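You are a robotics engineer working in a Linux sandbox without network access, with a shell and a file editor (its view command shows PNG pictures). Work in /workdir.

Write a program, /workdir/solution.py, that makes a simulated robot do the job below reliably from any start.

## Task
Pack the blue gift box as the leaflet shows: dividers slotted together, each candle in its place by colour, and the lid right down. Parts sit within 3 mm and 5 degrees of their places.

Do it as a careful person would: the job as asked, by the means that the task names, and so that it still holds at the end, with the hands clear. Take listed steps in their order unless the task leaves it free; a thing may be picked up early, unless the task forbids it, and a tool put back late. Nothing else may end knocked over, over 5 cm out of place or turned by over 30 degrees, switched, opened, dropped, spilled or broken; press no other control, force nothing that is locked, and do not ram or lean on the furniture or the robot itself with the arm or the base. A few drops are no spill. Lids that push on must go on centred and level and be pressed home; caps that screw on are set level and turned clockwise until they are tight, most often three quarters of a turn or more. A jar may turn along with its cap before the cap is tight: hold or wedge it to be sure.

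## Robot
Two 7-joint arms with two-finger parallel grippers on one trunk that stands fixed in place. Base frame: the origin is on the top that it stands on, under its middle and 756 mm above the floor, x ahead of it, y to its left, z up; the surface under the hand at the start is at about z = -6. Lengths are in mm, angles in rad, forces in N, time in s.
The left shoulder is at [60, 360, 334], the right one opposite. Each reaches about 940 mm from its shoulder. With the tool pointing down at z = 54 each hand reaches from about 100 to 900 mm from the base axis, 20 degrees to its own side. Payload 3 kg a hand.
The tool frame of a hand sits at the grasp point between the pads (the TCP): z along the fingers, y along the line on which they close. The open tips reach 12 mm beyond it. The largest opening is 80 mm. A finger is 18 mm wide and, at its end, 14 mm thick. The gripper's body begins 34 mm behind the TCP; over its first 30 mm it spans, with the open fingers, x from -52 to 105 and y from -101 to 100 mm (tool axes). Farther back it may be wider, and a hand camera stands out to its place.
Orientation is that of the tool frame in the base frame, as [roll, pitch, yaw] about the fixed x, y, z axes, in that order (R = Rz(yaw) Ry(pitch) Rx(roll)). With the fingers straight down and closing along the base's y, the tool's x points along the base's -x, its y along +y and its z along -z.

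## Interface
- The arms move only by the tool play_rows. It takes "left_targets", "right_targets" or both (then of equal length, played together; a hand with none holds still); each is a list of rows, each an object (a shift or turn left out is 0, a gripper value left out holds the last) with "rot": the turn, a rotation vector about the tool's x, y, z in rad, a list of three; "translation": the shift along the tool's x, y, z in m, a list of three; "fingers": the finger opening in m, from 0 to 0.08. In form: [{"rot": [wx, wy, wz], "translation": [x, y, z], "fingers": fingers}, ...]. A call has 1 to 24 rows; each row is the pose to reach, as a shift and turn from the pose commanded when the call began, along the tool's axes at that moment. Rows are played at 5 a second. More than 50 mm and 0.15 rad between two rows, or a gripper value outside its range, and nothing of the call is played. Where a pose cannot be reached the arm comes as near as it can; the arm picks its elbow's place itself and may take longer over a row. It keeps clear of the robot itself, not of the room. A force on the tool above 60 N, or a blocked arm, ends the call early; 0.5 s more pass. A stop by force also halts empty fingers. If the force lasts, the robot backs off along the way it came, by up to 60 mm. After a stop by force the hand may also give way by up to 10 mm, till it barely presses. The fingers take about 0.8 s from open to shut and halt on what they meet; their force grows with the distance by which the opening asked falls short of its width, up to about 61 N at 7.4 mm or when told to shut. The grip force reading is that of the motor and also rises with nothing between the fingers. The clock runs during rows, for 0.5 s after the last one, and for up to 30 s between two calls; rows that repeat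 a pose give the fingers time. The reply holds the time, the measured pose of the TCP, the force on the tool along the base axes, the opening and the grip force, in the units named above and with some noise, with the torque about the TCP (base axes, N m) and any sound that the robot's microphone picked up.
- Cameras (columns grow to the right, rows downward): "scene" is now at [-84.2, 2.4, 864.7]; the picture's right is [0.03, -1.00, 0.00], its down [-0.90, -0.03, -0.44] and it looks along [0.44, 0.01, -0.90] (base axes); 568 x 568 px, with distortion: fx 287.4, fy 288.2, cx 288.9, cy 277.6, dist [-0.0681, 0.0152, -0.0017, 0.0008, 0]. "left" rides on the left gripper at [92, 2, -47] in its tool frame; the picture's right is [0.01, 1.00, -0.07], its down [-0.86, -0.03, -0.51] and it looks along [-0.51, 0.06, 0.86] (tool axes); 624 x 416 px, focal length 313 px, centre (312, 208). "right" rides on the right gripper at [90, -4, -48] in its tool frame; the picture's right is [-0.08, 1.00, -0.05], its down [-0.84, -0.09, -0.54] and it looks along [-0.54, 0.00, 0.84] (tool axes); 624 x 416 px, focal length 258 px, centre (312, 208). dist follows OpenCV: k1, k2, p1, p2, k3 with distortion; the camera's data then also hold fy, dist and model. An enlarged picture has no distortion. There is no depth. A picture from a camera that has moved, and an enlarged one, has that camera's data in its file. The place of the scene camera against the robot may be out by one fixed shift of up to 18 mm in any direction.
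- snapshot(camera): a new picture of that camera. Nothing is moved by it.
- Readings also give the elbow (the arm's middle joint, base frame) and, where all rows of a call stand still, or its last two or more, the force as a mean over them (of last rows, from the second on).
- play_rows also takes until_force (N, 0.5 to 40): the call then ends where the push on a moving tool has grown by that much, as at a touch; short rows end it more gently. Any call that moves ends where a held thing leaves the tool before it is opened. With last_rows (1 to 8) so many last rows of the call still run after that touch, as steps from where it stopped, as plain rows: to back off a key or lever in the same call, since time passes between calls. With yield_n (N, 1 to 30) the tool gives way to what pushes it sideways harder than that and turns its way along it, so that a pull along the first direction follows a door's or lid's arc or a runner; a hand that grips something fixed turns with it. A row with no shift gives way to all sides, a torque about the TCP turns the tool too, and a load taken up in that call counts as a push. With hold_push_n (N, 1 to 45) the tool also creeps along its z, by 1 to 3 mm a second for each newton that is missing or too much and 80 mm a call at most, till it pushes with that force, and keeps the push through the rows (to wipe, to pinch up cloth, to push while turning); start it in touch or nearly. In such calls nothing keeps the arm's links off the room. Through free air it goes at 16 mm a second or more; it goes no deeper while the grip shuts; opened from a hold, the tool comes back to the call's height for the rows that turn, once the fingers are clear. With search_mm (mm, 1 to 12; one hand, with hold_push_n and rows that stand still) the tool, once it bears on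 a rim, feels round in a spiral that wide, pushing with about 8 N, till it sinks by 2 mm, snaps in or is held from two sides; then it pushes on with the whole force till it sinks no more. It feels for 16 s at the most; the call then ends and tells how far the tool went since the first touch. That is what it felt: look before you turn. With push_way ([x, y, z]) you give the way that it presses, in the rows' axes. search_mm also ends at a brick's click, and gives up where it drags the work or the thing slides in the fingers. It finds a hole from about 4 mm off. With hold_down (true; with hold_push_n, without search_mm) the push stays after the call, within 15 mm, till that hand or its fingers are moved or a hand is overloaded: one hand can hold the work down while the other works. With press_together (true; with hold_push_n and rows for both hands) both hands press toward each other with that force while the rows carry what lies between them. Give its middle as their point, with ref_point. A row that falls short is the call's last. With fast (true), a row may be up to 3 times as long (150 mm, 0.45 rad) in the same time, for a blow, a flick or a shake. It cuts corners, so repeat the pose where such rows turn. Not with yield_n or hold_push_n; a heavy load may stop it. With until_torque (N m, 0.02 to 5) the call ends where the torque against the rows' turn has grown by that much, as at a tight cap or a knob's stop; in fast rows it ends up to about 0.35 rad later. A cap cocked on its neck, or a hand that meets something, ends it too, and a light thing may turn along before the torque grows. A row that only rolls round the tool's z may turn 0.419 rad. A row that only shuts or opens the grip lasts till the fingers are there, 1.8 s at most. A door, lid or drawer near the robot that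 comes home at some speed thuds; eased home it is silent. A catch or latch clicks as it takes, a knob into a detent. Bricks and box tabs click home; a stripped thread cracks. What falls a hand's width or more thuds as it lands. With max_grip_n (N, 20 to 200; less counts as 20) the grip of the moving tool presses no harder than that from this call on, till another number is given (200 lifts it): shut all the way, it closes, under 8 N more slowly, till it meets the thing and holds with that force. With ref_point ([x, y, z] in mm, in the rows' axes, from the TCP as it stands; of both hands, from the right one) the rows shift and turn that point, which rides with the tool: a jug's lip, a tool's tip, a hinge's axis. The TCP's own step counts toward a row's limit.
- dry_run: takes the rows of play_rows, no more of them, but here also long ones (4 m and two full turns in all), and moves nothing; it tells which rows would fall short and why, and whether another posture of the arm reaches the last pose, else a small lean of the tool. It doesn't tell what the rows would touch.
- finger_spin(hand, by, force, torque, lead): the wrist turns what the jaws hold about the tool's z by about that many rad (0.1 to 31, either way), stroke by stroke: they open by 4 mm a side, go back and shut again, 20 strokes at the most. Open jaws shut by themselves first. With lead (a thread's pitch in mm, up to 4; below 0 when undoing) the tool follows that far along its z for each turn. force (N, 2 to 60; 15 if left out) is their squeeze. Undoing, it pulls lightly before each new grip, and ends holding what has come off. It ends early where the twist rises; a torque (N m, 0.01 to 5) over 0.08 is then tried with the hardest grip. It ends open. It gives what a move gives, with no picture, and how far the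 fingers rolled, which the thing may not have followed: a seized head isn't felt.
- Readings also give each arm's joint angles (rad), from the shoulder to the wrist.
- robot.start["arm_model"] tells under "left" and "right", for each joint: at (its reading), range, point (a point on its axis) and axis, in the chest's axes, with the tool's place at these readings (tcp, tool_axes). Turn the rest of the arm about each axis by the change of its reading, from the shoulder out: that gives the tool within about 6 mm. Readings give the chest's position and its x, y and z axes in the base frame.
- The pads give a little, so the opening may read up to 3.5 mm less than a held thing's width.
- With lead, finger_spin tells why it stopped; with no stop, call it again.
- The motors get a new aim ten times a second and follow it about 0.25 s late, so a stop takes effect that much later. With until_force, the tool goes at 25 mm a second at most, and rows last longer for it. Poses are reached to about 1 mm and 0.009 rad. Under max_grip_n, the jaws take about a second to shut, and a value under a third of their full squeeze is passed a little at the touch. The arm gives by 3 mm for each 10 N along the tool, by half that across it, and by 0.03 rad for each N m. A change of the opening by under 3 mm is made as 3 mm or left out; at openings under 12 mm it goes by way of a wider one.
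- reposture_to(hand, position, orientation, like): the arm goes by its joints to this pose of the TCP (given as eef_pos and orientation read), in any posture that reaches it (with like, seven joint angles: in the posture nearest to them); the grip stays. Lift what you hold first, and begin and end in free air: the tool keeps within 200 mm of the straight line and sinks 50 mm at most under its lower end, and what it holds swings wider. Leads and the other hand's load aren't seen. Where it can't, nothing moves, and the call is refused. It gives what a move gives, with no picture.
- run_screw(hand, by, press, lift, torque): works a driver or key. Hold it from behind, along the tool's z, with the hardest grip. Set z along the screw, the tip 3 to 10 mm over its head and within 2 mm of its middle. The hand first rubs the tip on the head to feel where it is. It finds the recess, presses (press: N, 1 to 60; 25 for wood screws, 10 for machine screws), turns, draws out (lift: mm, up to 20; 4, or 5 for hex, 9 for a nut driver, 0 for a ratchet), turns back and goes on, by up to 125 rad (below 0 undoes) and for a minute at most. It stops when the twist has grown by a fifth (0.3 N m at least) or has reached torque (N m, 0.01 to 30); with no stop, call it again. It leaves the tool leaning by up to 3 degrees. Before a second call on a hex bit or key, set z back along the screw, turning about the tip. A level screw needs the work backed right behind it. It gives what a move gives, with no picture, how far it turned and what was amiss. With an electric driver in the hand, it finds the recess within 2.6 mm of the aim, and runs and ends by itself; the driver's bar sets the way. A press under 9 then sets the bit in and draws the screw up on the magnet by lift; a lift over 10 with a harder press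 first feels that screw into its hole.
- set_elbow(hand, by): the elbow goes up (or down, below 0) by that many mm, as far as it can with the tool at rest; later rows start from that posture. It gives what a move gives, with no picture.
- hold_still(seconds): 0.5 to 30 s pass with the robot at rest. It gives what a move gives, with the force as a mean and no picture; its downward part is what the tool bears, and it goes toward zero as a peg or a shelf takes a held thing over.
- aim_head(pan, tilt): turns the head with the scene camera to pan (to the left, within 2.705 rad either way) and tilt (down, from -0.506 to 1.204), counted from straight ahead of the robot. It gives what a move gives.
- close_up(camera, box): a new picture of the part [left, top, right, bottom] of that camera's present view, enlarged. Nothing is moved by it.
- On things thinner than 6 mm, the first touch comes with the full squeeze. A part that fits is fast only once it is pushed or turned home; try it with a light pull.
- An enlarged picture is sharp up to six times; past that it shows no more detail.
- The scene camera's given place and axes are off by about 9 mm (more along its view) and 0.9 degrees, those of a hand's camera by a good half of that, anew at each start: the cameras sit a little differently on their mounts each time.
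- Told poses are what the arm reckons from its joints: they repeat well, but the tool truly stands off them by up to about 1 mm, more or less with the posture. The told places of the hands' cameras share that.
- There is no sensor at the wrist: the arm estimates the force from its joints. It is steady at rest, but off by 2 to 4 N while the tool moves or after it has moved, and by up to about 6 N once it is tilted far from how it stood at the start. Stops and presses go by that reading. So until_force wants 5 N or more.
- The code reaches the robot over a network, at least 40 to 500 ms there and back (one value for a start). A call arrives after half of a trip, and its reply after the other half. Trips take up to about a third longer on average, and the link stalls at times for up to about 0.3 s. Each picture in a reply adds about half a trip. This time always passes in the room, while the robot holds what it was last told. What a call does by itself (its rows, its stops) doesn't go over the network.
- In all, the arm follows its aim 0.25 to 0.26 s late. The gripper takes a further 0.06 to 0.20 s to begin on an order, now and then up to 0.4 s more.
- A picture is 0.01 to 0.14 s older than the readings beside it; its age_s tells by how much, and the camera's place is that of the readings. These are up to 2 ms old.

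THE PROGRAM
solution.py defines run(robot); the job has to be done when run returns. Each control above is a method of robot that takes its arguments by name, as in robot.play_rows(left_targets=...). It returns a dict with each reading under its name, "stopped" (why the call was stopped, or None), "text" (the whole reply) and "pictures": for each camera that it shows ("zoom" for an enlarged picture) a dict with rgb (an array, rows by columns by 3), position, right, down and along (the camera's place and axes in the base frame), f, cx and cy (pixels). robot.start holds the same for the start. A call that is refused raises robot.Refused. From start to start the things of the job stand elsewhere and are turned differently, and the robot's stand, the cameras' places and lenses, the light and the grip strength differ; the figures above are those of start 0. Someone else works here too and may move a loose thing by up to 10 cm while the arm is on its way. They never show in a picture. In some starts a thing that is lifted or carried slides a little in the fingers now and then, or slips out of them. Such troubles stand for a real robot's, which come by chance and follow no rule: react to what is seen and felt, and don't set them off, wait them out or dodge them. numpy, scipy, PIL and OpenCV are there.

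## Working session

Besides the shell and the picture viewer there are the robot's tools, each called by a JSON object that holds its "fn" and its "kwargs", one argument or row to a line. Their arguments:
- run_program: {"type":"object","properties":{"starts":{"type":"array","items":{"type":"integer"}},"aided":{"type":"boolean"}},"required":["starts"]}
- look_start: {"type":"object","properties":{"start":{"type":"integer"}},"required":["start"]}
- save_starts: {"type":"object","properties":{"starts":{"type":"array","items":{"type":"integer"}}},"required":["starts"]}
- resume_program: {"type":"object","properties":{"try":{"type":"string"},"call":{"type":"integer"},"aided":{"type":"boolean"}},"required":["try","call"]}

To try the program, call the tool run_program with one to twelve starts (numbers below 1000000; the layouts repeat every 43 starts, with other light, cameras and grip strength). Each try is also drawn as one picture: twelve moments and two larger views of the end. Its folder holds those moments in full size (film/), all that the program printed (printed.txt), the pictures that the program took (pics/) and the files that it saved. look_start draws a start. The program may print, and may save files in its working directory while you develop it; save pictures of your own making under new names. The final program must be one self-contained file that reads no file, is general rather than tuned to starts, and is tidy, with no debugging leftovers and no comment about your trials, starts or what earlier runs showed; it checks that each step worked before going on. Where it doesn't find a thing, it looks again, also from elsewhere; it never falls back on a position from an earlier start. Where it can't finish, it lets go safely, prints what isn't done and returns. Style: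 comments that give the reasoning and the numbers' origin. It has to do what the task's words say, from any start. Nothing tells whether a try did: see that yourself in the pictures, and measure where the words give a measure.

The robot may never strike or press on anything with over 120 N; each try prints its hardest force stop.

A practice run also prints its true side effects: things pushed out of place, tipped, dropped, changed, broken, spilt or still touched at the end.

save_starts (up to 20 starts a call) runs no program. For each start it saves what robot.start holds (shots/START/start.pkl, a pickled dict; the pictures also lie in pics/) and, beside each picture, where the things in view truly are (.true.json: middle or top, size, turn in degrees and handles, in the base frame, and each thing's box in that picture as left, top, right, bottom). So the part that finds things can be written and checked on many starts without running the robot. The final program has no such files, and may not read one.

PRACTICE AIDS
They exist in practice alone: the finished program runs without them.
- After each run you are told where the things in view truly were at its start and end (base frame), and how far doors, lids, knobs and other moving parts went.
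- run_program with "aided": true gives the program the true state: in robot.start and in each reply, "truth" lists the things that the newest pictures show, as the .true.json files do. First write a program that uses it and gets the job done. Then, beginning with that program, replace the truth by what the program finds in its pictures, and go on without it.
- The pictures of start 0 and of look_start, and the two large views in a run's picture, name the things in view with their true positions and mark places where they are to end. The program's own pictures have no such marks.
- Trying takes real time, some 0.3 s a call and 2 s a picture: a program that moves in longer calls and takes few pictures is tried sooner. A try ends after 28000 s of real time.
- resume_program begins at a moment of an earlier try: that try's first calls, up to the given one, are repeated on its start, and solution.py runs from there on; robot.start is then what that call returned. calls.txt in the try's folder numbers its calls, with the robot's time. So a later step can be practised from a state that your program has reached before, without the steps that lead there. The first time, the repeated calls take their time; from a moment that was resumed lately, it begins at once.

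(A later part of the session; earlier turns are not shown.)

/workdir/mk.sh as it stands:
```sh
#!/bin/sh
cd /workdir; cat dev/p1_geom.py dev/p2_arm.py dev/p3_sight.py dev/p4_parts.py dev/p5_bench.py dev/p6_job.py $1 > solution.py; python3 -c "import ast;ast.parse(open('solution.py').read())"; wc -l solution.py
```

```bash
cd /workdir && sed -n 360,720p dev/p6_job.py; cat dev/dbg.py
```

```text
        for yaw, distance, tilt in ((2.4, 200, 0), (0.8, 200, 0), (-0.8, 200, 0), (0.8, 220, 0.45),
                                    (0.8, 340, 0), (1.6, 340, -0.4)):
            changes = sorted(itertools.product((0, -0.3, 0.3, -0.6, 0.6), (0, 60, 120, 200)),
                             key=lambda change: abs(change[0]) + change[1] / 150)
            if self.go_to_any(arm, [arm.looking(bench.box.middle, -arm.side * (yaw + more), distance + farther, tilt)
                                    for more, farther in changes]):
                sightings += self.sighting(arm.name)
            if len(sightings) == 1:  # already nearer the truth than the scene camera's guess
                bench.box.frame = flat(*sightings[0][2].frame[:3, 3], yaw_of(sightings[0][2].frame))
        if len(sightings) > 1:  # even two make the next search better
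            bench.calibrate(sightings + self.sighting("scene"))
        if len(sightings) < 5:
            bench.box.trust = bench.leaflet.trust = 0.0
            raise Trouble(f"the {arm.name} camera didn't see enough of the box")

    def read_leaflet(self):
        """Reads the candles' places with the head's camera, or failing that with a hand's."""
        bench = self.bench
        middle, yaw = carry(bench.leaflet.frame @ SHEET, [0, 148, 0]), yaw_of(bench.leaflet.frame) - np.pi / 2
        colours = bench.read_leaflet("scene")
        for distance in (340, 420):
            camera = not colours and self.send_camera(middle, lambda arm: [
                arm.looking(middle, yaw + more, distance, tilt) for more in (0, -0.5, 0.5, -1, 1) for tilt in (0, 0.25)])
            if camera:
                colours = bench.read_leaflet(camera)
        if not colours:
            raise Trouble("the leaflet couldn't be read")
        return colours

    def prepare(self):
        """Calibrates the cameras, finds the things and lists the leaflet's steps."""
        bench = self.bench
        for arm in self.arms:
            if arm not in self.calibrated:
                if not (bench.box.trust and bench.leaflet.trust):
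                    self.search(lambda: bench.box.trust)
                if not bench.box.trust:
                    raise Trouble("the box wasn't found")
                self.calibrate(arm)
                self.calibrated.append(arm)
                self.park(arm)
        for thing in bench.known(bench.box):
            thing.trust = 0.0  # they were placed by cameras that weren't yet calibrated
        self.search(lambda: all(thing.trust for thing in bench.things if thing.shape not in DIVIDERS))
        for thing in (bench.rack, bench.lid, bench.leaflet):
            if not thing.trust:
                raise Trouble(f"the {thing.shape.name} wasn't found")
        colours = self.read_leaflet()
        bench.fill_rack()
        bench.find_board()
        for arm in self.arms:
            view = bench.look("scene", list(itertools.product(*bench.half(arm.side).T, [bench.height])))
            for thing in bench.known(bench.box, bench.leaflet):
                if not thing.holder and arm.side * thing.middle[1] > 0:
                    bench.refit(view, thing, 4)
        self.missing = {thing for thing in bench.things if not thing.trust}
        cells = itertools.product((0.5, -0.5), (-1, 0, 1))
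        self.steps = [Step(2, LONG, 0, 0, FLOOR), *(Step(3, SHORT, x, 0, FLOOR, np.pi / 2) for x in (-0.5, 0.5)),
                      *(Step(4, CANDLES[colour], x, y, FLOOR) for colour, (y, x) in zip(colours, cells)),
                      Step(5, LID, 0, 0, LEDGE)]

    # Taking

    def sight(self, arm, part, whole):
        """Measures a part with the camera of the hand that is coming for it; in a whole picture,
        its neighbours too. Returns how far it is from where it was thought to be."""
        bench, before = self.bench, part.corners
        thing = part.holder or part
        view = bench.look(arm.name, None if whole else margin(thing.corners, 12))
        if not bench.refit(view, thing, 10 if whole else 4):
            bench.lose(thing)
            return np.inf
        if whole:
            for other in bench.known(thing, bench.leaflet):
                if not other.holder and np.linalg.norm(other.middle - part.middle) < 160:
                    bench.refit(view, other, 8)
            bench.review(view, around(part.middle, 150))
        return np.linalg.norm(part.corners - before, axis=1).max()

    def take(self, part, reach):
        """Picks a part up and lifts it to carrying height."""
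        arm, bench = reach.arm, self.bench
        grip = inv(part.frame) @ reach.frame @ reach.grip.tool
        arm.fingers(reach.opening)
        with arm.trying(part.frame @ grip):
            self.go(arm, backed(part.frame @ grip, HOVER), reach.posture)
        # The first look corrects the scene camera's guess, the second shows whether it has been moved since.
        for whole, allowed, nearer in ((True, 20, 40), (False, 6, 25)):
            with arm.trying(part.frame @ grip):
                if self.sight(arm, part, whole) > allowed:
                    raise Trouble(f"the {part.shape.name} isn't where it was")
            tool = part.frame @ grip
            if arm.hand_room(tool, bench.solids(part), reach.opening) < -1:
                raise Trouble(f"there is no room for that grip on the {part.shape.name}")
            with arm.trying(tool):
                if not arm.reaches(tool):
                    raise Trouble(f"the {arm.name} arm can't reach the {part.shape.name} that way")
                arm.creep(backed(tool, nearer))
        with arm.trying(tool):
            arm.creep(tool)
            if part.shape in DIVIDERS and reach.grip.width > 2:  # its edges are caught only right at the ground
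                arm.line(backed(tool, -8), 1, until_force=6)
            arm.fingers(0, max_grip_n=40)
            arm.take_hold(part, reach.grip.width)
        arm.lift(bench.height + CARRY)

    def hand_over(self, give, take):
        """The other hand takes the part over in the air. The first lets go only when that holds."""
        bench, giver, taker, part = self.bench, give.arm, take.arm, give.arm.part
        grip = inv(give.frame) @ take.frame @ take.grip.tool
        self.go(giver, give.frame @ giver.grip, give.posture)
        taker.fingers(take.opening)
        taker.travel(backed(give.frame @ grip, HOVER), take.posture, bench.solids())
        try:
            for nearer in (40, 25):
                self.measure_held(giver, (taker.name, giver.name), part)
                taker.creep(backed(part.frame @ grip, nearer))
            taker.creep(part.frame @ grip)
            taker.fingers(0, max_grip_n=40)
            if not taker.grips(take.grip.width):
                raise Trouble(f"the {taker.name} hand missed the {part.shape.name}")
        except Trouble:
            taker.fingers(take.opening)
            taker.line(backed(give.frame @ grip, HOVER), 10)
            raise
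        giver.let_go(give.opening, backed)
        taker.take_hold(part, take.grip.width)

    # Putting down

    def post_watch(self, part, put, keep_off=NO_SPHERES):
        """Sends the idle hand to where its camera sees the part go in, from low down and across
        the working hand's own line of sight. Returns whether it got there."""
        bench, watcher = self.bench, put.arm.other
        frame = raised(put.frame, 20)
        worker = carry_spheres(frame @ put.grip.tool, hand_spheres(put.opening, put.arm.mount))
        spots, hiders = carry(Thing(part.shape, frame).scaled, part.shape.rows[::3, :3]), bench.hiders(part)

        def worth(tool):
            eye = (tool @ watcher.mount)[:3, 3]
            across = abs(unit(eye - frame[:3, 3]) @ (frame @ put.grip.tool)[:3, 1])
            hidden = screened(worker, spots, eye) | cuts(hiders, spots, eye - spots)
            return min(0.7, across) * (1 - hidden.mean()) - np.linalg.norm((tool - watcher.tool)[:3, 3]) / 5000

        stands = (330, -0.5), (380, -0.35), (430, -0.5), (270, -0.4), (340, -0.15)  # distance and tilt
        tools = [watcher.looking(bench.box.middle + 30 * Z, -watcher.side * yaw, *stand)
                 for stand in stands for yaw in np.arange(-0.2, 3.4, 0.25)]
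        return self.go_to_any(watcher, sorted(tools, key=worth, reverse=True), np.r_[keep_off, put.arm.body(put.posture)])

    def look_at(self, cameras, *things):
        return [self.bench.look(camera, margin(np.vstack([thing.corners for thing in things]), 12)) for camera in cameras]

    def measure_held(self, arm, cameras, *in_view):
        """Measures how the part sits in the fingers: it can slide and swivel between their faces."""
        arm.check_hold()
        guesses = [raised(arm.tool, -drop) @ shift(side, 0, 0) @ turn(Y * swivel) @ inv(arm.grip)
                   for side, swivel in ((0, 0), (0, 0.2), (0, -0.2), (6, 0), (-6, 0)) for drop in (0, 5, -4)]
        views = self.look_at(cameras, *in_view)
        if self.bench.measure(views, arm.part, guesses, arm.tool, [3, 0.7, 3, 0.01, 0.1, 0.01]) < GONE:
            raise Trouble(f"it doesn't show how the {arm.part.shape.name} sits in the fingers")
        arm.grip = inv(arm.part.frame) @ arm.tool

    def lower(self, arm, frame, force, firmer=0):
        """Lowers the held part toward a frame, and returns how many mm it stays short. A stop by
        force makes the hand give way, so the last 4 mm are a plain push, against the arm's own
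        spring of 0.3 mm for each newton."""
        arm.check_hold()
        home = raised(arm.aim, (frame - arm.part.frame)[2, 3])
        if not arm.line(raised(home, 4), 2, until_force=8 + firmer):
            arm.line(raised(home, -0.3 * (force + firmer)), 1.5)
        arm.check_hold()
        return (arm.part.frame - frame)[2, 3]

    def insert(self, put, watched):
        """Brings the held part over its seat, lines it up by sight and pushes it home: a little
        more firmly at each new try."""
        arm, part, box = put.arm, put.arm.part, self.bench.box
        seat = inv(box.frame) @ put.frame
        step = min(self.due(), key=lambda step: np.linalg.norm((step.seat - seat)[:3, 3]))
        self.go(arm, raised(put.frame @ arm.grip, CARRY - seat[2, 3]), put.posture)
        arm.check_hold()
        cameras = arm.name, arm.other.name if watched or self.post_watch(part, put) else "scene"
        depth = RIM * part.scale - seat[2, 3]
        for height in (30, 5):
            arm.creep(raised(box.frame @ seat @ arm.grip, depth + height))
            self.measure_held(arm, cameras, part, box)
        # The lid has half a millimetre of play on the lip; the other parts have funnels or 3 mm.
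        arm.settle(raised(box.frame @ seat @ arm.grip, depth + 4), 0.25 if part.shape is LID else 0.5)
        force = 25 if part.shape is LID else 7 if part.shape in DIVIDERS else 2
        self.insertions[part] += 1
        if self.lower(arm, box.frame @ seat, force, 4 * min(3, self.insertions[part] - 1)) > 3:
            raise Trouble(f"the {part.shape.name} caught on an edge")
        arm.let_go(put.opening)
        step.part, part.holder = part, box
        step.checked = self.miss(step, self.look_at(cameras, part, box)) < 0.7
        if [step.shape for step in self.due()] == [LID]:
            step.checked = False  # all candles get a close look before the lid hides them

    def miss(self, step, views):
        """How far a step's part is seen to be off its seat, as a share of the task's 3 mm and
        5 degrees; upward only 2 mm count as right down. Infinite if it doesn't show there."""
        part, box = step.part, self.bench.box
        if self.bench.measure(views, part, [box.frame @ step.seat, part.frame], shift(*part.middle), [2, 2, 2, 0.03, 0.03, 0.05]) < GONE:
            return np.inf
        seat = box.frame @ step.seat
        off = part.middle - Thing(part.shape, seat).middle
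        turned = min(Rotation.from_matrix((inv(seat) @ part.frame @ likenesses(part.shape))[:, :3, :3]).magnitude())
        if isinstance(part.shape, Candle):
            turned = np.hypot(*part.frame[:2, 2])
        print("miss", part.shape.name, off.round(1), np.degrees(turned).round(1))
        return max(np.hypot(*off[:2]) / 3, off[2] / 2, np.degrees(turned) / 5)

    def inspect(self, picture):
        """Looks closely at the parts of one of the leaflet's pictures. One that is near the limit
        is packed anew; after that, the measurement's own error of some 0.5 mm is allowed for."""
        views = self.look_round(self.bench.box, 30)
        for step in self.steps:
            if step.picture == picture and step.part:
                part, miss = step.part, self.miss(step, views)
                step.checked = miss < 0.7 + 0.15 * min(3, self.insertions[part])
                if not step.checked:
                    print(f"Setback: the {part.shape.name} doesn't sit right.")
                    step.part, part.holder, part.trust = None, None, LIKELY * np.isfinite(miss)

    def set_down(self, arm):
        """Sets the held part down in a clearing."""
        part = arm.part
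        put = Planner(self.bench, part, []).rest(arm)
        with arm.trying(put.frame @ arm.grip):
            self.go(arm, raised(put.frame @ arm.grip, HOVER), put.posture)
            arm.creep(raised(put.frame @ arm.grip, 25))
            if self.lower(arm, put.frame, 2) > 12:  # the grip isn't measured here, and the hand gives way
                raise Trouble(f"the {part.shape.name} met something on the way down")
        arm.let_go(put.opening)
        part.frame = put.frame

    # The whole

    def due(self):
        """The open steps of the leaflet's earliest picture that has any."""
        steps = [step for step in self.steps if not step.part]
        return [step for step in steps if step.picture == steps[0].picture]

    def seats(self, part):
        return [self.bench.box.frame @ step.seat for step in self.due() if step.shape is part.shape]

    def choose(self):
        """The part to pack next. The middle cells are filled first, while the fingers have room
        there. Lying parts come late, when their neighbours are gone, and a stubborn one waits."""
        def rank(part):
            outer = min(abs(step.seat[0, 3]) for step in self.due() if step.shape is part.shape)
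            return self.fetches[part] // 3, not part.trust, not part.upright, outer, part.middle[1] < 0, -part.middle[0]

        return min((thing for thing in self.bench.things if thing.holder is not self.bench.box and self.seats(thing)), key=rank)

    def fetch(self):
        """Takes a part that is due. Returns the arm, and the seat if the other hand watches one."""
        part = self.choose()
        self.fetches[part] += 1
        if not (part.holder or part).trust:
            self.find(part.holder or part)
        if not part.holder and (self.fetches[part] > 1 or not part.upright) and not self.examine(part):
            raise Trouble(f"the {part.shape.name} isn't where it was")
        take, put = Planner(self.bench, part, self.seats(part)).fetch()
        if not take:
            raise Trouble(f"no grip on the {part.shape.name} is within reach")
        watched = put and self.post_watch(part, put, take.arm.body(take.posture))
        self.take(part, take)
        return take.arm, watched and [put.frame]

    def deliver(self, arm, watched_seat=None):
        """Packs the held part. If its grip doesn't allow that, or has failed twice, it goes to the
        other hand, or failing that is set down for a new grip."""
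        planner = Planner(self.bench, arm.part, self.seats(arm.part))
        arm.tries += 1
        if put := arm.tries <= 2 and planner.put(arm, Grip(0, arm.grip, arm.width), watched_seat or planner.seats, 0, 12):
            with arm.trying(put.frame @ arm.grip):
                self.insert(put, watched_seat)
        elif reaches := arm.tries <= 4 and planner.exchange(arm):
            with arm.other.trying(reaches[1].frame @ reaches[1].grip.tool):
                self.hand_over(*reaches)
            self.deliver(arm.other)
        else:
            self.set_down(arm)

    def advance(self):
        """Does the next thing. Whatever is lost is sought first, or the arms might run into it."""
        if not self.steps:
            return self.prepare()
        for thing in self.bench.things:
            if thing.trust:
                self.missing.discard(thing)
            elif thing is self.bench.box or thing not in self.missing:
                self.find(thing)
        for arm in self.arms:
            if arm.part:
                return self.deliver(arm)
        for step in self.steps:
            if step.part and not step.checked:
                return self.inspect(step.picture)
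        return self.deliver(*self.fetch())

    def recover(self):
        """After a setback: notes what has left the fingers, and brings the hands into free air."""
        for arm in self.arms:
            with contextlib.suppress(Trouble):
                if arm.part:
                    arm.lift(self.bench.height + CARRY)
            with contextlib.suppress(Trouble):
                if not arm.part and arm.tool[2, 3] < self.bench.height + CARRY:
                    arm.fingers(min(80, arm.gap + 12))
                    arm.line(backed(arm.aim, HOVER), 10)

    def finish(self):
        """Puts down what a hand still holds, takes the hands away and reports."""
        for arm in self.arms * 3:
            if arm.part:
                with contextlib.suppress(Trouble):
                    self.set_down(arm)
                self.recover()
        with contextlib.suppress(Trouble):
            self.park_both()
        undone = [step.shape.name for step in self.steps if not step.checked]
        if undone or not self.steps:
            print(f"Not done: {', '.join(undone) or 'nothing is packed'}.")
        else:
            print("Done: the box is packed and shut.")

    def work(self):
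        for arm in self.arms:
            with contextlib.suppress(Trouble):
                self.withdraw(arm)
        most, rounds = 0, 0
        while rounds < TRIES and not (self.steps and all(step.checked for step in self.steps)):
            try:
                self.advance()
            except Trouble as trouble:
                print(f"Setback: {trouble}.")
                self.recover()
            done = sum(step.checked for step in self.steps)
            most, rounds = max(most, done), 0 if done > most else rounds + 1
        self.finish()


def run(robot):
    Packer(robot).work()


# ======================= development wrapper (not part of the final program)
import pickle as _pk, time as _time, traceback as _tb
np.set_printoptions(precision=2, suppress=True, linewidth=200)
_S = dict(n=0, t=0, truth=[], out=0)
_LOG = open('log.txt', 'w'); _print = print
def print(*a):
    _print(*a, file=_LOG, flush=True)
    if str(a[0]).startswith(('Setback', 'END', 'CRASH', 'TROUBLE', 'Not', 'Done', 'The')) and (_S['out'] < 8 or not str(a[0]).startswith('Setback')):
        _S['out'] += 1; _print('#%d' % _S['n'], *[str(x)[:700 if a[0] == 'CRASH' else 90] for x in a])
def _true(part):
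    name = {'box': 'gift box', 'lid': 'gift box lid', 'rack': 'divider board'}.get(part.shape.name, part.shape.name.replace('candle', 'votive'))
    mid = carry(part.scaled, [0, 0, {'lid': 31.9, 'box': 17.05}.get(part.shape.name, 28 if 'candle' in part.shape.name else 15.45)])
    T = [t for t in _S['truth'] if t['name'] == name and 'centre' in t]
    if not T: return ''
    t = min(T, key=lambda t: np.linalg.norm(mid - t['centre']))
    return ' ERR%s tilt %s' % ((mid - t['centre']).round(1), t.get('tilt'))
class _Rec:
    def __init__(s, robot): s.r, s.start, s.Refused, s.log = robot, robot.start, robot.Refused, []
    def __getattr__(s, name):
        def f(**kw):
            _S['n'] += 1
            try: rep = getattr(s.r, name)(**kw)
            except s.Refused as e:
                s.log.append((name, kw, str(e))); print('#%d REFUSED' % _S['n'], name, e, {k: np.round(v, 2).tolist() for k, v in kw.items() if k in ('position', 'like')}); raise
            s.log.append((name, kw, dict(rep, pictures={c: {k: v for k, v in p.items() if k != 'rgb'} for c, p in rep.get('pictures', {}).items()})))
            _S['t'] = rep.get('time', _S['t'])
            if rep.get('truth'): _S['AIDED'] = 1; _S['truth'] = list(rep['truth'].values()) if isinstance(rep['truth'], dict) else rep['truth']
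            extra = [l for l in rep['text'].split('\n') if 'heard' in l]
            if 'zoom' in rep.get('pictures', {}): _S['rgb'] = np.asarray(rep['pictures']['zoom']['rgb'])
            if (rep.get('stopped') and 'as much as was asked' not in rep['stopped']) or extra: print('#%d' % _S['n'], name, 'STOP', str(rep.get('stopped'))[:110], extra)
            return rep
        return f
def _fmt(a):
    if isinstance(a, Thing): return '%s@%s' % (a.shape.name, a.middle.round())
    if isinstance(a, (Arm, Shape)): return a.name
    if isinstance(a, Reach): return 'R(%s %.1f o%.0f)' % (a.arm.name, a.cost, a.opening)
    if isinstance(a, np.ndarray): return str((untwist(a) * [1, 1, 1, 57.3, 57.3, 57.3]).round(1)) if a.shape == (4, 4) else str(a.round(1)) if a.size < 8 else '.'
    if isinstance(a, (tuple, list)): return '(' + ','.join(map(_fmt, a)) + ')'
    if isinstance(a, float): return '%.2f' % a
    return str(a) if isinstance(a, (str, int, bool, type(None), np.bool_)) else '.'
def _spy(cls, name, after=None, args=True):
    old = getattr(cls, name, None)
    if old is None: return
    def new(self, *a, **k):
        pre = ' '.join(map(_fmt, a)) if args else ''
        try:
            try: r = old(self, *a, **k)
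            finally: _flush(getattr(self, 'bench', self))
        except Trouble as e:
            if not getattr(e, 'shown', 0): print('#%d t%.0f %s %s !! %s' % (_S['n'], _S['t'], name, pre, e)); e.shown = 1
            raise
        print('#%d t%.0f %s %s ->' % (_S['n'], _S['t'], name, pre), after(self, r, *a) if after else _fmt(r))
        return r
    setattr(cls, name, new)
_V = []
_look = Bench.look
def _look2(self, camera, points=None):
    v = _look(self, camera, points); v.n = _S['n']; v.rgb = _S['rgb']; v.camera = camera; _V.append(v); _W.append(v); del _V[:-6]; return v
_W = []
def _flush(bench):
    while _W:
        v = _W.pop(); im = np.ascontiguousarray(v.rgb[..., ::-1])
        cv2.imwrite('r%03d.jpg' % v.n, im, [1, 92])
        for t in bench.known():
            rows = facing_edges(t, v.eye)[1]
            for p in v.project(rows[v.shows(rows[:, :3], bench.hiders(t)), :3]):
                cv2.circle(im, tuple(int(x) for x in np.round(p * 8)), 5, (0, 0, 255), -1, cv2.LINE_AA, 3)
        cv2.imwrite('o%03d.jpg' % v.n, im, [1, 92])
Bench.look = _look2
def _meas(self, r, arm, cameras, *a):
    b = self.bench; part = arm.part
    return '%s box %s grip %s sup %s gap %.1f %s' % (part.shape.name, _fmt(b.box.frame), _fmt(inv(arm.tool) @ part.frame @ turn(Z * (yaw_of(arm.tool @ DOWN) - yaw_of(part.frame))) @ DOWN), _fmt([support([v], t, b.hiders(t)) for t in (b.box, part) for v in _V[-2:]]), arm.gap, cameras[1] + _true(part))
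_spy(Packer, 'measure_held', _meas, False)
def _deg(t): return np.degrees(np.arccos(-(t.frame @ t.grip.tool)[2, 2] * .99999))
def _rch(t): return '%s d%.1f c%.1f(%.0f deg) w%.0f' % (t.arm.name, t.grip.drawback, t.cost, _deg(t), t.grip.width) if t else 'NONE'
def _plan(self, r, *a): return '%s %s' % (_fmt(self.part), ' / '.join(map(_rch, r or [None])))
_spy(Planner, 'fetch', _plan, False); _spy(Planner, 'exchange', _plan, False)
_spy(Packer, 'search', lambda s, r, *a: '; '.join('%s %.2f%s' % (_fmt(t), t.trust, '' if t.frame[2, 2] > .9 else ' LYING') for t in s.bench.things), False)
_spy(Packer, 'calibrate', lambda s, r, arm: '%s scene %s scale %.4f box %s' % (_fmt(s.bench.corrections[arm.name]), _fmt(s.bench.corrections['scene']), Thing.set_scale, _fmt(s.bench.box.frame)))
_spy(Packer, 'sight', lambda s, r, arm, part, *a: _fmt(r) + _true(part))
_spy(Packer, 'miss', lambda s, r, step, views: '%.2f' % r + _true(step.part) + ' sup ' + _fmt([support([v], step.part, s.bench.hiders(step.part)) for v in views]), False)
_locate = Bench.locate
def _locate2(self, views, part):
    if 'AIDED' in _S: _pk.dump(dict(views=[{k: x for k, x in v.__dict__.items() if k != 'log'} for v in views], part=self.things.index(part), things=[(t.frame, t.trust, bool(t.holder)) for t in self.things], scale=Thing.set_scale, height=self.height, board=self.board, truth=_S['truth']), open('loc%03d.pkl' % _S['n'], 'wb'))
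    _locate(self, views, part)
Bench.locate = _locate2
_spy(Bench, 'locate', lambda s, r, views, part: '%d views %s %.2f z-axis %s' % (len(views), _fmt(part), part.trust, part.frame[:3, 2]) + _true(part), False)
for _n in ('set_down', 'hand_over', 'find', 'overview'): _spy(Packer, _n)
_spy(Packer, 'lower', lambda s, r, arm, *a: '%.1f F%s' % (r, arm.read('ft_force')), False)
_spy(Bench, 'find_board', lambda s, r: len(s.board))
_spy(Bench, 'clearings')
_spy(Bench, 'read_leaflet')
_run = run
def run(robot):
    rec = _Rec(robot); t0 = _time.process_time()
    try: _run(rec)
    except Trouble as e: print('TROUBLE', e)
    except Exception: print('CRASH', _tb.format_exc()[-700:])
    finally:
        if type(robot).__name__ != 'Fake': _pk.dump((dict(robot.start), rec.log), open('rec.pkl', 'wb'))
        print('END calls %d sim %.0f s cpu %.0f s' % (_S['n'], _S['t'], _time.process_time() - t0))
```

```bash
cd /workdir && ./mk.sh dev/dbg.py && mkdir -p dev/old/v4 && cp dev/p?_*.py dev/old/v4/
```

```text
2234 solution.py
```

{"fn": "run_program", "kwargs": {
  "starts": [14,22,6,5,13,16],
  "aided": true
}}

```text
start 14: the program ran to its end; ended at 729 s after 431 calls; force stops 0; side effects: gift votive is still touched; picture: runs/024_start14/film.png
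truly, at the start (base frame, mm): gift box middle [342.0, -14.0, 12.0], turned 29.0 degrees; long divider middle [290.0, 258.0, 24.0], turned 90.0 degrees; short divider middle [333.0, 257.0, 24.0], turned 90.0 degrees; short divider middle [376.0, 257.0, 24.0], turned 90.0 degrees; cream votive middle [371.0, 148.0, 33.0], turned 4.0 degrees; yellow votive middle [415.0, 254.0, 33.0], turned 64.0 degrees; yellow votive middle [174.0, -346.0, 14.0], turned -91.0 degrees; purple votive middle [476.0, 282.0, 33.0], turned -37.0 degrees; cream votive middle [257.0, -274.0, 34.0], turned 172.0 degrees; gift box lid middle [420.0, -283.0, 37.0], turned -179.0 degrees; divider board middle [371.0, 257.0, 6.0], turned -90.0 degrees; lid board middle [381.0, -338.0, 1.0], turned -82.0 degrees; gift box leaflet middle [656.0, -395.0, 128.0], turned -86.0 degrees
truly, at the end (base frame, mm): gift box middle [342.0, -11.0, 12.0], turned 28.0 degrees; long divider middle [342.0, -11.0, 13.0], turned 28.0 degrees; short divider middle [321.0, -23.0, 13.0], turned 119.0 degrees; short divider middle [363.0, -1.0, 13.0], turned -62.0 degrees; cream votive middle [372.0, 32.0, 26.0], turned -13.0 degrees; purple votive middle [331.0, 9.0, 26.0], turned 152.0 degrees; yellow votive middle [394.0, -10.0, 26.0], turned 37.0 degrees; yellow votive middle [313.0, -512.0, 298.0], turned 46.0 degrees; purple votive middle [353.0, -32.0, 26.0], turned -39.0 degrees; cream votive middle [312.0, -54.0, 26.0], turned 110.0 degrees; gift box lid middle [420.0, -283.0, 37.0], turned -179.0 degrees; lid board middle [381.0, -338.0, 1.0], turned -82.0 degrees; divider board middle [372.0, 257.0, 6.0], turned -90.0 degrees; gift box leaflet middle [656.0, -395.0, 128.0], turned -86.0 degrees
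#104 Setback: the short divider caught on an edge.
#219 Setback: the purple candle caught on an edge.
#356 Setback: it doesn't show how the yellow candle sits in the fingers.
#368 Setback: it doesn't show how the yellow candle sits in the fingers.
#376 Setback: it doesn't show how the yellow candle sits in the fingers.
#386 Setback: it doesn't show how the yellow candle sits in the fingers.
#392 Setback: the right arm was stopped: stopped in row 13 (right hand): the force on the tool 
#396 Setback: the right arm was stopped: stopped in row 13 (right hand): the force on the tool 
#431 Not done: yellow candle, lid.
#431 END calls 431 sim 729 s cpu 98 s

start 22: the program ran to its end; ended at 693 s after 420 calls; force stops 0; side effects: none; picture: runs/024_start22/film.png
truly, at the start (base frame, mm): gift box middle [275.0, 56.0, 15.0], turned -100.0 degrees; long divider middle [220.0, 347.0, 27.0], turned 91.0 degrees; short divider middle [264.0, 348.0, 27.0], turned 91.0 degrees; short divider middle [308.0, 348.0, 27.0], turned 91.0 degrees; purple votive middle [156.0, -261.0, 17.0], turned 93.0 degrees; cream votive middle [220.0, -168.0, 37.0], turned -126.0 degrees; yellow votive middle [401.0, 471.0, 37.0], turned 78.0 degrees; yellow votive middle [379.0, 437.0, 37.0], turned -35.0 degrees; cream votive middle [246.0, -266.0, 37.0], turned 147.0 degrees; purple votive middle [345.0, 337.0, 37.0], turned -17.0 degrees; gift box lid middle [404.0, -266.0, 40.0], turned 162.0 degrees; gift box leaflet middle [614.0, -281.0, 130.0], turned -86.0 degrees; yellow t-shirt middle [588.0, 120.0, 43.0], its own corners (two of the hem, then the upper outer ends) [[488.0, 155.0, -1.0], [520.0, 139.0, -1.0], [494.0, 74.0, 28.0], [494.0, 87.0, 1.0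]], the middle of its top edge [648.0, 102.0, 76.0], 12% lying open; lid board middle [350.0, -257.0, 3.0], turned -90.0 degrees
truly, at the end (base frame, mm): gift box middle [275.0, 56.0, 15.0], turned -100.0 degrees; gift box lid middle [275.0, 57.0, 51.0], turned 80.0 degrees; divider board middle [303.0, 348.0, 9.0], turned -89.0 degrees; lid board middle [350.0, -257.0, 3.0], turned -90.0 degrees; gift box leaflet middle [614.0, -281.0, 130.0], turned -86.0 degrees
#420 Done: the box is packed and shut.
#420 END calls 420 sim 693 s cpu 87 s

start 6: the program ran to its end; ended at 918 s after 450 calls; force stops 0; side effects: none; picture: runs/024_start6/film.png
truly, at the start (base frame, mm): gift box middle [301.0, 19.0, 11.0], turned -149.0 degrees; long divider middle [252.0, 358.0, 22.0], turned 95.0 degrees; short divider middle [294.0, 361.0, 22.0], turned 95.0 degrees; short divider middle [336.0, 364.0, 22.0], turned 95.0 degrees; cream votive middle [266.0, -240.0, 33.0], turned 82.0 degrees; purple votive middle [372.0, 405.0, 31.0], turned 82.0 degrees; yellow votive middle [458.0, 359.0, 31.0], turned 46.0 degrees; yellow votive middle [142.0, -241.0, 13.0], turned -89.0 degrees; purple votive middle [286.0, 191.0, 13.0], turned -175.0 degrees; cream votive middle [219.0, -327.0, 33.0], turned 0.0 degrees; gift box lid middle [372.0, -280.0, 36.0], turned 1.0 degrees; gift box leaflet middle [602.0, -307.0, 127.0], turned -89.0 degrees; yellow t-shirt middle [600.0, 94.0, 40.0], its own corners (two of the hem, then the upper outer ends) [[502.0, 135.0, -4.0], [533.0, 117.0, -4.0], [503.0, 53.0, 25.0], [504.0, 67.0, -2.0]], the middle of its top edge [658.0, 73.0, 73.0], 12% lying open; divider board middle [331.0, 364.0, 5.0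], turned -85.0 degrees; lid board middle [342.0, -294.0, 0.0], turned -87.0 degrees
truly, at the end (base frame, mm): gift box middle [302.0, 18.0, 11.0], turned -148.0 degrees; yellow votive middle [352.0, 22.0, 24.0], turned 32.0 degrees; gift box lid middle [302.0, 17.0, 45.0], turned 32.0 degrees; divider board middle [331.0, 364.0, 5.0], turned -85.0 degrees; lid board middle [342.0, -294.0, 0.0], turned -87.0 degrees; gift box leaflet middle [602.0, -307.0, 127.0], turned -89.0 degrees
#129 Setback: the short divider caught on an edge.
#256 Setback: the cream candle isn't where it was.
#450 Done: the box is packed and shut.
#450 END calls 450 sim 918 s cpu 96 s

start 5: the program ran to its end; ended at 710 s after 448 calls; force stops 0; side effects: none; picture: runs/024_start5/film.png
truly, at the start (base frame, mm): gift box middle [355.0, -92.0, 17.0], turned 136.0 degrees; long divider middle [307.0, 255.0, 29.0], turned 72.0 degrees; short divider middle [350.0, 242.0, 29.0], turned 72.0 degrees; short divider middle [392.0, 228.0, 29.0], turned 72.0 degrees; cream votive middle [564.0, 370.0, 19.0], turned -18.0 degrees; purple votive middle [198.0, -406.0, 38.0], turned -65.0 degrees; yellow votive middle [593.0, 242.0, 19.0], turned -112.0 degrees; yellow votive middle [220.0, -307.0, 38.0], turned -170.0 degrees; purple votive middle [386.0, 360.0, 39.0], turned -1.0 degrees; cream votive middle [171.0, -206.0, 20.0], turned 85.0 degrees; gift box lid middle [400.0, -346.0, 42.0], turned 83.0 degrees; yellow t-shirt middle [637.0, -7.0, 45.0], its own corners (two of the hem, then the upper outer ends) [[545.0, 45.0, 1.0], [574.0, 24.0, 1.0], [536.0, -36.0, 30.0], [539.0, -23.0, 3.0]], the middle of its top edge [693.0, -35.0, 78.0], 12%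 lying open; divider board middle [388.0, 230.0, 11.0], turned -108.0 degrees; gift box leaflet middle [592.0, -419.0, 132.0], turned -96.0 degrees; lid board middle [338.0, -341.0, 4.0], turned -101.0 degrees
truly, at the end (base frame, mm): gift box middle [356.0, -93.0, 17.0], turned 136.0 degrees; cream votive middle [408.0, -110.0, 31.0], turned 163.0 degrees; yellow votive middle [338.0, -43.0, 31.0], turned -160.0 degrees; gift box lid middle [357.0, -93.0, 54.0], turned 136.0 degrees; lid board middle [338.0, -341.0, 4.0], turned -101.0 degrees; gift box leaflet middle [592.0, -419.0, 132.0], turned -96.0 degrees; divider board middle [388.0, 230.0, 11.0], turned -108.0 degrees
#24 Setback: the left camera didn't see enough of the box.
#448 Done: the box is packed and shut.
#448 END calls 448 sim 710 s cpu 98 s

start 13: the program ran to its end; ended at 794 s after 606 calls; force stops 0; side effects: none; picture: runs/024_start13/film.png
truly, at the start (base frame, mm): gift box middle [343.0, 52.0, 12.0], turned 155.0 degrees; long divider middle [298.0, 288.0, 24.0], turned 81.0 degrees; short divider middle [341.0, 281.0, 24.0], turned 81.0 degrees; short divider middle [385.0, 275.0, 24.0], turned 81.0 degrees; cream votive middle [243.0, -270.0, 34.0], turned -45.0 degrees; purple votive middle [202.0, -343.0, 34.0], turned 164.0 degrees; yellow votive middle [515.0, 359.0, 34.0], turned -25.0 degrees; yellow votive middle [241.0, -404.0, 34.0], turned -114.0 degrees; purple votive middle [415.0, 146.0, 34.0], turned 22.0 degrees; cream votive middle [336.0, 176.0, 34.0], turned -123.0 degrees; gift box lid middle [366.0, -279.0, 38.0], turned -88.0 degrees; yellow t-shirt middle [630.0, 14.0, 41.0], its own corners (two of the hem, then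 the upper outer ends) [[534.0, 60.0, -4.0], [565.0, 41.0, -4.0], [531.0, -22.0, 25.0], [534.0, -8.0, -1.0]], the middle of its top edge [688.0, -10.0, 73.0], 12% lying open; gift box leaflet middle [589.0, -364.0, 127.0], turned -94.0 degrees; divider board middle [380.0, 276.0, 6.0], turned -99.0 degrees; lid board middle [326.0, -301.0, 0.0], turned -90.0 degrees
truly, at the end (base frame, mm): gift box middle [344.0, 53.0, 12.0], turned 155.0 degrees; yellow votive middle [377.0, 11.0, 26.0], turned -79.0 degrees; gift box lid middle [344.0, 54.0, 48.0], turned -25.0 degrees; lid board middle [326.0, -301.0, 0.0], turned -90.0 degrees; gift box leaflet middle [589.0, -364.0, 127.0], turned -94.0 degrees; divider board middle [380.0, 276.0, 6.0], turned -99.0 degrees
#189 Setback: the right arm can't reach the purple candle that way.
#333 Setback: the right arm can't reach the yellow candle that way.
#392 Setback: the right arm can't reach the yellow candle that way.
#482 Setback: the right arm can't reach the yellow candle that way.
#519 Setback: the right arm can't reach the yellow candle that way.
#606 Done: the box is packed and shut.
#606 END calls 606 sim 794 s cpu 116 s

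start 16: the program ran to its end; ended at 613 s after 370 calls; force stops 0; side effects: none; picture: runs/024_start16/film.png
truly, at the start (base frame, mm): gift box middle [373.0, 95.0, 16.0], turned -6.0 degrees; long divider middle [290.0, 352.0, 28.0], turned 101.0 degrees; short divider middle [331.0, 360.0, 28.0], turned 101.0 degrees; short divider middle [373.0, 368.0, 28.0], turned 101.0 degrees; purple votive middle [172.0, -256.0, 38.0], turned 35.0 degrees; cream votive middle [422.0, 357.0, 37.0], turned -110.0 degrees; yellow votive middle [480.0, 467.0, 37.0], turned 30.0 degrees; yellow votive middle [178.0, -193.0, 38.0], turned 162.0 degrees; cream votive middle [146.0, -56.0, 27.0], turned 58.0 degrees; purple votive middle [407.0, 466.0, 37.0], turned -120.0 degrees; gift box lid middle [374.0, -152.0, 41.0], turned 81.0 degrees; gift box leaflet middle [566.0, -253.0, 132.0], turned -99.0 degrees; yellow t-shirt middle [612.0, 119.0, 45.0], its own corners (two of the hem, then the upper outer ends) [[519.0, 171.0, 1.0], [548.0, 150.0, 1.0], [511.0, 90.0, 30.0], [514.0, 103.0, 3.0]], the middle of its top edge [668.0, 92.0, 78.0], 12% lying open; divider board middle [368.0, 367.0, 10.0], turned -79.0 degrees; lid board middle [300.0, -149.0, 5.0], turned -95.0 degrees
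truly, at the end (base frame, mm): gift box middle [375.0, 93.0, 16.0], turned -6.0 degrees; short divider middle [352.0, 96.0, 17.0], turned 83.0 degrees; cream votive middle [372.0, 69.0, 29.0], turned 153.0 degrees; yellow votive middle [418.0, 65.0, 29.0], turned -6.0 degrees; purple votive middle [422.0, 110.0, 29.0], turned 159.0 degrees; gift box lid middle [375.0, 93.0, 51.0], turned 174.0 degrees; divider board middle [368.0, 367.0, 10.0], turned -79.0 degrees; gift box leaflet middle [566.0, -253.0, 132.0], turned -99.0 degrees
#103 Setback: it doesn't show how the short divider sits in the fingers.
#370 Done: the box is packed and shut.
#370 END calls 370 sim 613 s cpu 92 s
```

```bash
cd /workdir && grep -v "^miss\|^marks" runs/024_start14/log.txt | cut -c1-260 | sed -n '8,200p'
```

```text
#57 t91 sight right long divider@[291. 256.  25.] True -> 2.23 ERR[ 0.1 -0.3  1.4] tilt 0
#60 t94 sight right long divider@[290. 258.  25.] False -> 0.16 ERR[ 0.3 -0.3  1.5] tilt 0
#69 t107 measure_held  -> long divider box [342.3 -13.1  -3.9   0.    0.   29. ] grip [-0.7  0.1 27.9  0.2 -0.3 -0. ] sup (0.93,0.94,0.94,0.90) gap 1.6 left ERR[0.5 0.5 0.6] tilt 0
#72 t110 measure_held  -> long divider box [342.5 -13.2  -3.8   0.    0.   29. ] grip [-0.9  0.1 28.2  0.2 -0.4 -0. ] sup (0.88,0.93,0.96,0.77) gap 1.6 left ERR[0.9 0.6 1.3] tilt 0
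#76 t119 lower  -> 0.4 F[-1.1 -0.2  7.1]
#81 t125 miss  -> 0.12 ERR[0.3 0.1 1. ] tilt 0 sup (0.95,1.00)
#81 t125 fetch  -> short divider@[375. 257.  25.] left d1.9 c2.8(11 deg) w2 / left d1.9 c1.1(11 deg) w2
#85 t137 sight left short divider@[375. 257.  25.] True -> 2.12 ERR[1.1 0.8 1.4] tilt 0
#88 t140 sight left short divider@[377. 258.  25.] False -> 0.19 ERR[1.1 0.9 1.4] tilt 0
#97 t154 measure_held  -> short divider box [341.8 -15.5  -3.3   0.    0.   29.6] grip [-19.3   1.   34.2  -0.2  12.3   0.1] sup (0.89,0.88,0.94,0.74) gap 1.6 right ERR[ 0.1 -3.5  0.2] tilt 0
#100 t157 measure_held  -> short divider box [341.9 -15.4  -3.4   0.    0.   29.5] grip [-19.    0.9  31.6  -0.2  13.8  -0.1] sup (0.84,0.88,0.79,0.36) gap 1.6 right ERR[ 0.2 -3.4  3.1] tilt 1
#104 t169 lower  -> 3.6 F[ 1.2  1.3 16.6]
Setback: the short divider caught on an edge.
#112 t184 measure_held  -> short divider box [341.4 -12.8  -3.9   0.    0.   28.7] grip [-21.1   0.6  34.9  -0.1  11.3  -0. ] sup (0.89,0.83,0.94,0.87) gap 1.6 right ERR[-1.3 -2.5  0.4] tilt 3
#115 t187 measure_held  -> short divider box [341.4 -12.9  -4.1   0.    0.   28.7] grip [-21.    0.6  35.1  -0.1  11.1  -0. ] sup (0.91,0.82,0.67,0.99) gap 1.6 right ERR[-1.4 -2.   0.4] tilt 0
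#119 t196 lower  -> -0.2 F[ 2.2 -3.2  4.6]
#124 t202 miss  -> 0.43 ERR[-1.3 -1.5  1.3] tilt 0 sup (0.52,0.93)
#124 t202 fetch  -> short divider@[335. 258.  25.] left d1.9 c2.6(11 deg) w2 / left d1.9 c1.4(11 deg) w2
#130 t221 sight left short divider@[335. 258.  25.] True -> 1.57 ERR[ 0.4 -0.1  1.4] tilt 0
#133 t224 sight left short divider@[333. 257.  25.] False -> 0.99 ERR[1.2 0.5 1.5] tilt 0
#142 t238 measure_held  -> short divider box [341.  -12.4  -3.7   0.    0.   28.8] grip [ 18.8   0.4  34.8  -0.1 -11.8  -0. ] sup (0.91,0.90,0.87,0.75) gap 1.6 right ERR[-0.5 -1.6  0.4] tilt 0
#145 t242 measure_held  -> short divider box [340.5 -12.2  -3.9   0.    0.   28.8] grip [ 18.9   0.3  35.   -0.1 -11.5  -0. ] sup (0.85,0.85,0.77,0.67) gap 1.6 right ERR[ 0.1 -0.8  0.7] tilt 0
#149 t251 lower  -> 0.0 F[ 0.6 -1.3  4.5]
#154 t257 miss  -> 0.81 ERR[ 0.7 -0.8  2.4] tilt 0 sup (0.67,0.89)
#163 t276 miss  -> 0.52 ERR[0.  0.8 2.5] tilt 0 sup (0.78,0.58,0.88)
#163 t276 miss  -> 0.11 ERR[-1.   0.9  1.7] tilt 0 sup (0.83,0.83,0.77)
#163 t276 fetch  -> purple candle@[474. 285.  31.] left d0.0 c0.8(0 deg) w38 / left d0.0 c2.0(0 deg) w38
#167 t285 sight left purple candle@[474. 285.  31.] True -> 5.10 ERR[ 1.5 -0.8  1.4] tilt 0
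#170 t288 sight left purple candle@[477. 281.  31.] False -> 0.51 ERR[ 2.  -0.7  1.4] tilt 0
#179 t301 measure_held  -> purple candle box [341.5 -13.2  -3.1   0.    0.   28.7] grip [-1.7  0.4 46.2 -0.  -0.1 -0. ] sup (0.87,0.85,0.63,0.85) gap 38.2 right ERR[-0.8 -0.9  0.6] tilt 0
#182 t308 measure_held  -> purple candle box [342.  -13.4  -2.9   0.    0.   28.7] grip [-1.4  0.4 46.2 -0.   0.3 -0. ] sup (0.90,0.88,0.56,0.72) gap 38.2 right ERR[-0.5 -1.5  0.2] tilt 0
#186 t321 lower  -> -0.4 F[ 1.8 -1.8 -0.9]
#191 t326 miss  -> 0.12 ERR[-0.2 -1.   0. ] tilt 0 sup (0.59,0.85)
#191 t326 fetch  -> purple candle@[ 199. -435.   20.] right d3.2 c2.1(46 deg) w38 / right d3.2 c1.6(46 deg) w38
#197 t338 sight right purple candle@[ 199. -435.   20.] True -> 1.17 ERR[ 0.4 -0.2  0.6] tilt 0
#200 t341 sight right purple candle@[ 200. -435.   20.] False -> 0.67 ERR[-0.1  0.1  0.6] tilt 0
#211 t359 measure_held  -> purple candle box [341.5 -10.9  -3.9   0.    0.   28.3] grip [-40.   -0.1  41.    0.1 -44.6  -0.2] sup (0.85,0.84,0.85,0.75) gap 37.8 left ERR[ 0.1  0.3 -0.5] tilt 1
#214 t363 measure_held  -> purple candle box [341.6 -10.9  -4.2   0.    0.   28.3] grip [-48.6  -0.1  36.3  -0.2 -56.    0.4] sup (0.84,0.86,0.88,None) gap 37.8 left ERR[-1.   4.3 -4.1] tilt 1
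#219 t373 lower  -> 23.1 F[-0.4 -2.2 -0.4]
Setback: the purple candle caught on an edge.
#225 t380 measure_held  -> purple candle box [341.6 -10.8  -3.9   0.    0.   28.3] grip [-38.9  -0.   41.3  -0.2 -43.9   0.8] sup (0.95,0.87,0.82,0.76) gap 37.8 left ERR[-0.4  0.4 -0.5] tilt 12
#228 t384 measure_held  -> purple candle box [341.5 -10.9  -4.1   0.    0.   28.3] grip [-39.   -0.   41.4   0.2 -43.5  -0.1] sup (0.85,0.88,0.93,0.87) gap 37.8 left ERR[-0.4  0.4 -0.5] tilt 0
#232 t393 lower  -> -0.8 F[-2.9 -2.1  5.6]
#237 t398 miss  -> 0.07 ERR[ 0.5  0.3 -0.2] tilt 0 sup (0.70,0.76)
#237 t398 fetch  -> yellow candle@[418. 253.  31.] left d0.0 c1.2(0 deg) w38 / left d0.0 c1.8(0 deg) w38
#243 t410 sight left yellow candle@[418. 253.  31.] True -> 1.72 ERR[ 1.4 -0.8  1.4] tilt 0
#246 t413 sight left yellow candle@[416. 253.  31.] False -> 0.48 ERR[ 1.3 -1.3  1.4] tilt 0
#255 t427 measure_held  -> yellow candle box [342.4 -13.   -3.2   0.    0.   28.7] grip [-0.8  0.3 47.2 -0.1 -0.7 -0. ] sup (0.86,0.83,0.81,0.81) gap 37.7 right ERR[-0.1 -1.4  0. ] tilt 0
#258 t431 measure_held  -> yellow candle box [342.2 -13.3  -3.2   0.    0.   28.7] grip [-1.   0.2 47.3 -0.1 -0.8  0. ] sup (0.87,0.84,0.69,0.75) gap 37.7 right ERR[-0.4 -2.1 -0.4] tilt 0
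#268 t446 lower  -> -0.5 F[ 1.8 -2.  -0.8]
#273 t452 miss  -> 0.12 ERR[-0.2 -1.5  0.2] tilt 0 sup (0.71,0.87)
#273 t452 fetch  -> cream candle@[375. 150.  31.] left d0.0 c0.9(0 deg) w38 / left d0.0 c1.7(0 deg) w38
#277 t459 sight left cream candle@[375. 150.  31.] True -> 3.90 ERR[ 1.5 -1.4  1.4] tilt 0
#280 t462 sight left cream candle@[373. 147.  31.] False -> 0.48 ERR[ 1.2 -1.8  1.4] tilt 0
#289 t474 measure_held  -> cream candle box [342.6 -12.6  -3.5   0.    0.   28.6] grip [-0.1  0.4 46.5 -0.1 -0.6  0. ] sup (0.83,0.88,0.78,0.74) gap 38.4 right ERR[ 0.8 -2.3  0.8] tilt 0
#292 t478 measure_held  -> cream candle box [342.4 -12.8  -3.8   0.    0.   28.6] grip [-0.4  0.6 46.7 -0.1 -0.9  0. ] sup (0.86,0.88,0.78,0.70) gap 38.4 right ERR[ 0.8 -1.6  0.6] tilt 0
#296 t486 lower  -> 0.1 F[ 2.5 -2.6  0.8]
#301 t492 miss  -> 0.12 ERR[ 0.5 -2.6 -0. ] tilt 0 sup (0.73,0.96)
#301 t492 fetch  -> cream candle@[ 257. -272.   31.] right d2.4 c1.9(34 deg) w38 / right d2.4 c1.4(34 deg) w38
#305 t502 sight right cream candle@[ 257. -272.   31.] True -> 1.73 ERR[1.2 1.3 0.4] tilt 0
#308 t505 sight right cream candle@[ 258. -273.   31.] False -> 1.18 ERR[2.1 2.1 0.4] tilt 0
#317 t518 measure_held  -> cream candle box [341.8 -11.7  -2.9   0.    0.   28.5] grip [26.2  0.3 41.5 -0.2 34.6 -0.1] sup (0.86,0.91,0.75,0.75) gap 38.0 left ERR[ 0.  -0.4  0.2] tilt 0
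#320 t521 measure_held  -> cream candle box [341.9 -11.6  -3.3   0.    0.   28.5] grip [26.5  0.3 41.4 -0.2 34.9 -0.1] sup (0.81,0.91,0.84,0.76) gap 38.0 left ERR[ 0.3 -0.  -0.2] tilt 0
#324 t530 lower  -> -0.4 F[0.1 0.9 1.2]
#329 t535 miss  -> 0.04 ERR[0.2 0.3 0.1] tilt 0 sup (0.96,0.85)
#336 t553 locate  -> 3 views yellow candle@[ 178. -347.   15.] 0.82 z-axis [ 1.   -0.01 -0.  ] ERR[ 7.6 -0.6  1. ] tilt 90
#336 t553 fetch  -> yellow candle@[ 178. -347.   15.] right d7.4 c4.2(48 deg) w38 / NONE
#341 t566 sight right yellow candle@[ 178. -347.   15.] True -> 1.62 ERR[1.3 0.3 1. ] tilt 90
#344 t569 sight right yellow candle@[ 179. -346.   15.] False -> 0.50 ERR[1.4 0.1 1. ] tilt 90
#349 t578 exchange  -> yellow candle@[ 178. -346.  112.] right d0.0 c2.2(91 deg) w38 / left d0.0 c2.3(45 deg) w38
#354 t589 measure_held  !! it doesn't show how the yellow candle sits in the fingers
Setback: it doesn't show how the yellow candle sits in the fingers.
#357 t596 exchange  -> yellow candle@[360.   3. 165.] right d0.0 c2.5(91 deg) w38 / left d0.0 c0.6(45 deg) w38
#366 t606 measure_held  !! it doesn't show how the yellow candle sits in the fingers
Setback: it doesn't show how the yellow candle sits in the fingers.
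#369 t613 exchange  -> yellow candle@[420.   3. 275.] right d0.0 c2.1(91 deg) w38 / left d0.0 c0.5(45 deg) w38
#374 t619 measure_held  !! it doesn't show how the yellow candle sits in the fingers
Setback: it doesn't show how the yellow candle sits in the fingers.
#377 t626 exchange  -> yellow candle@[420.   3. 275.] right d0.0 c2.1(91 deg) w38 / left d0.0 c1.0(45 deg) w38
#384 t636 measure_held  !! it doesn't show how the yellow candle sits in the fingers
Setback: it doesn't show how the yellow candle sits in the fingers.
#388 t643 clearings yellow candle@[420.   3. 275.] -> ([ 176.  -116.    -3.1],[152.  104.   -3.1],[180.    8.   -3.1],[ 404.  -128.    -3.1])
#392 t653 set_down right !! the right arm was stopped: stopped in row 13 (right hand): the force on the tool changed by as much as was asked; the commanded pose now lies on the row's line, as far along as the tool got
Setback: the right arm was stopped: stopped in row 13 (right hand): the force on the tool changed by as much as was asked; the commanded pose now lies on the row's line, as far along as the tool got.
#394 t656 clearings yellow candle@[180.   8. 111.] -> ([ 172.  -120.    -3.1],[ 268.  -152.    -3.1],[ 116.  -208.    -3.1],[540.  424.   -3.1])
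#396 t662 set_down right !! the right arm was stopped: stopped in row 13 (right hand): the force on the tool changed by as much as was asked; the commanded pose now lies on the row's line, as far along as the tool got
Setback: the right arm was stopped: stopped in row 13 (right hand): the force on the tool changed by as much as was asked; the commanded pose now lies on the row's line, as far along as the tool got.
#398 t664 clearings yellow candle@[ 172. -120.  111.] -> ([148.  168.   -3.1],[ 128.  -196.    -3.1],[544.  424.   -3.1],[468.   76.   -3.1])
#405 t678 lower  -> 27.2 F[-1.6 -0.6  1.3]
#405 t678 set_down right !! the yellow candle met something on the way down
Setback: the yellow candle met something on the way down.
#407 t680 clearings yellow candle@[468.  75. 111.] -> ([ 176.  -116.    -3.1],[152.  104.   -3.1],[180.    8.   -3.1],[ 272.  -152.    -3.1])
#414 t692 set_down right !! the right arm was stopped: stopped in row 13 (right hand): the force on the tool changed by as much as was asked; the commanded pose now lies on the row's line, as far along as the tool got
Setback: the right arm was stopped: stopped in row 13 (right hand): the force on the tool changed by as much as was asked; the commanded pose now lies on the row's line, as far along as the tool got.
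#416 t694 clearings yellow candle@[180.   8. 111.] -> ([ 172.  -124.    -3.1],[ 268.  -152.    -3.1],[ 116.  -208.    -3.1],[540.  424.   -3.1])
#420 t702 set_down right !! the right arm was stopped: stopped in row 13 (right hand): the force on the tool changed by as much as was asked; the commanded pose now lies on the row's line, as far along as the tool got
#422 t705 clearings yellow candle@[ 268. -152.  112.] -> ([148.  132.   -3.1],[ 492.  -124.    -3.1],[156.  -20.   -3.1],[468.   76.   -3.1])
#424 t710 set_down right !! the right arm was stopped: stopped in row 13 (right hand): the force on the tool changed by as much as was asked; the commanded pose now lies on the row's line, as far along as the tool got
#426 t713 clearings yellow candle@[ 491. -124.  110.] -> ([ 176.  -116.    -3.1],[152.  104.   -3.1],[180.    8.   -3.1],[ 272.  -152.    -3.1])
#428 t720 set_down right !! the right arm was stopped: stopped in row 13 (right hand): the force on the tool changed by as much as was asked; the commanded pose now lies on the row's line, as far along as the tool got
Not done: yellow candle, lid.
END calls 431 sim 729 s cpu 98 s
```

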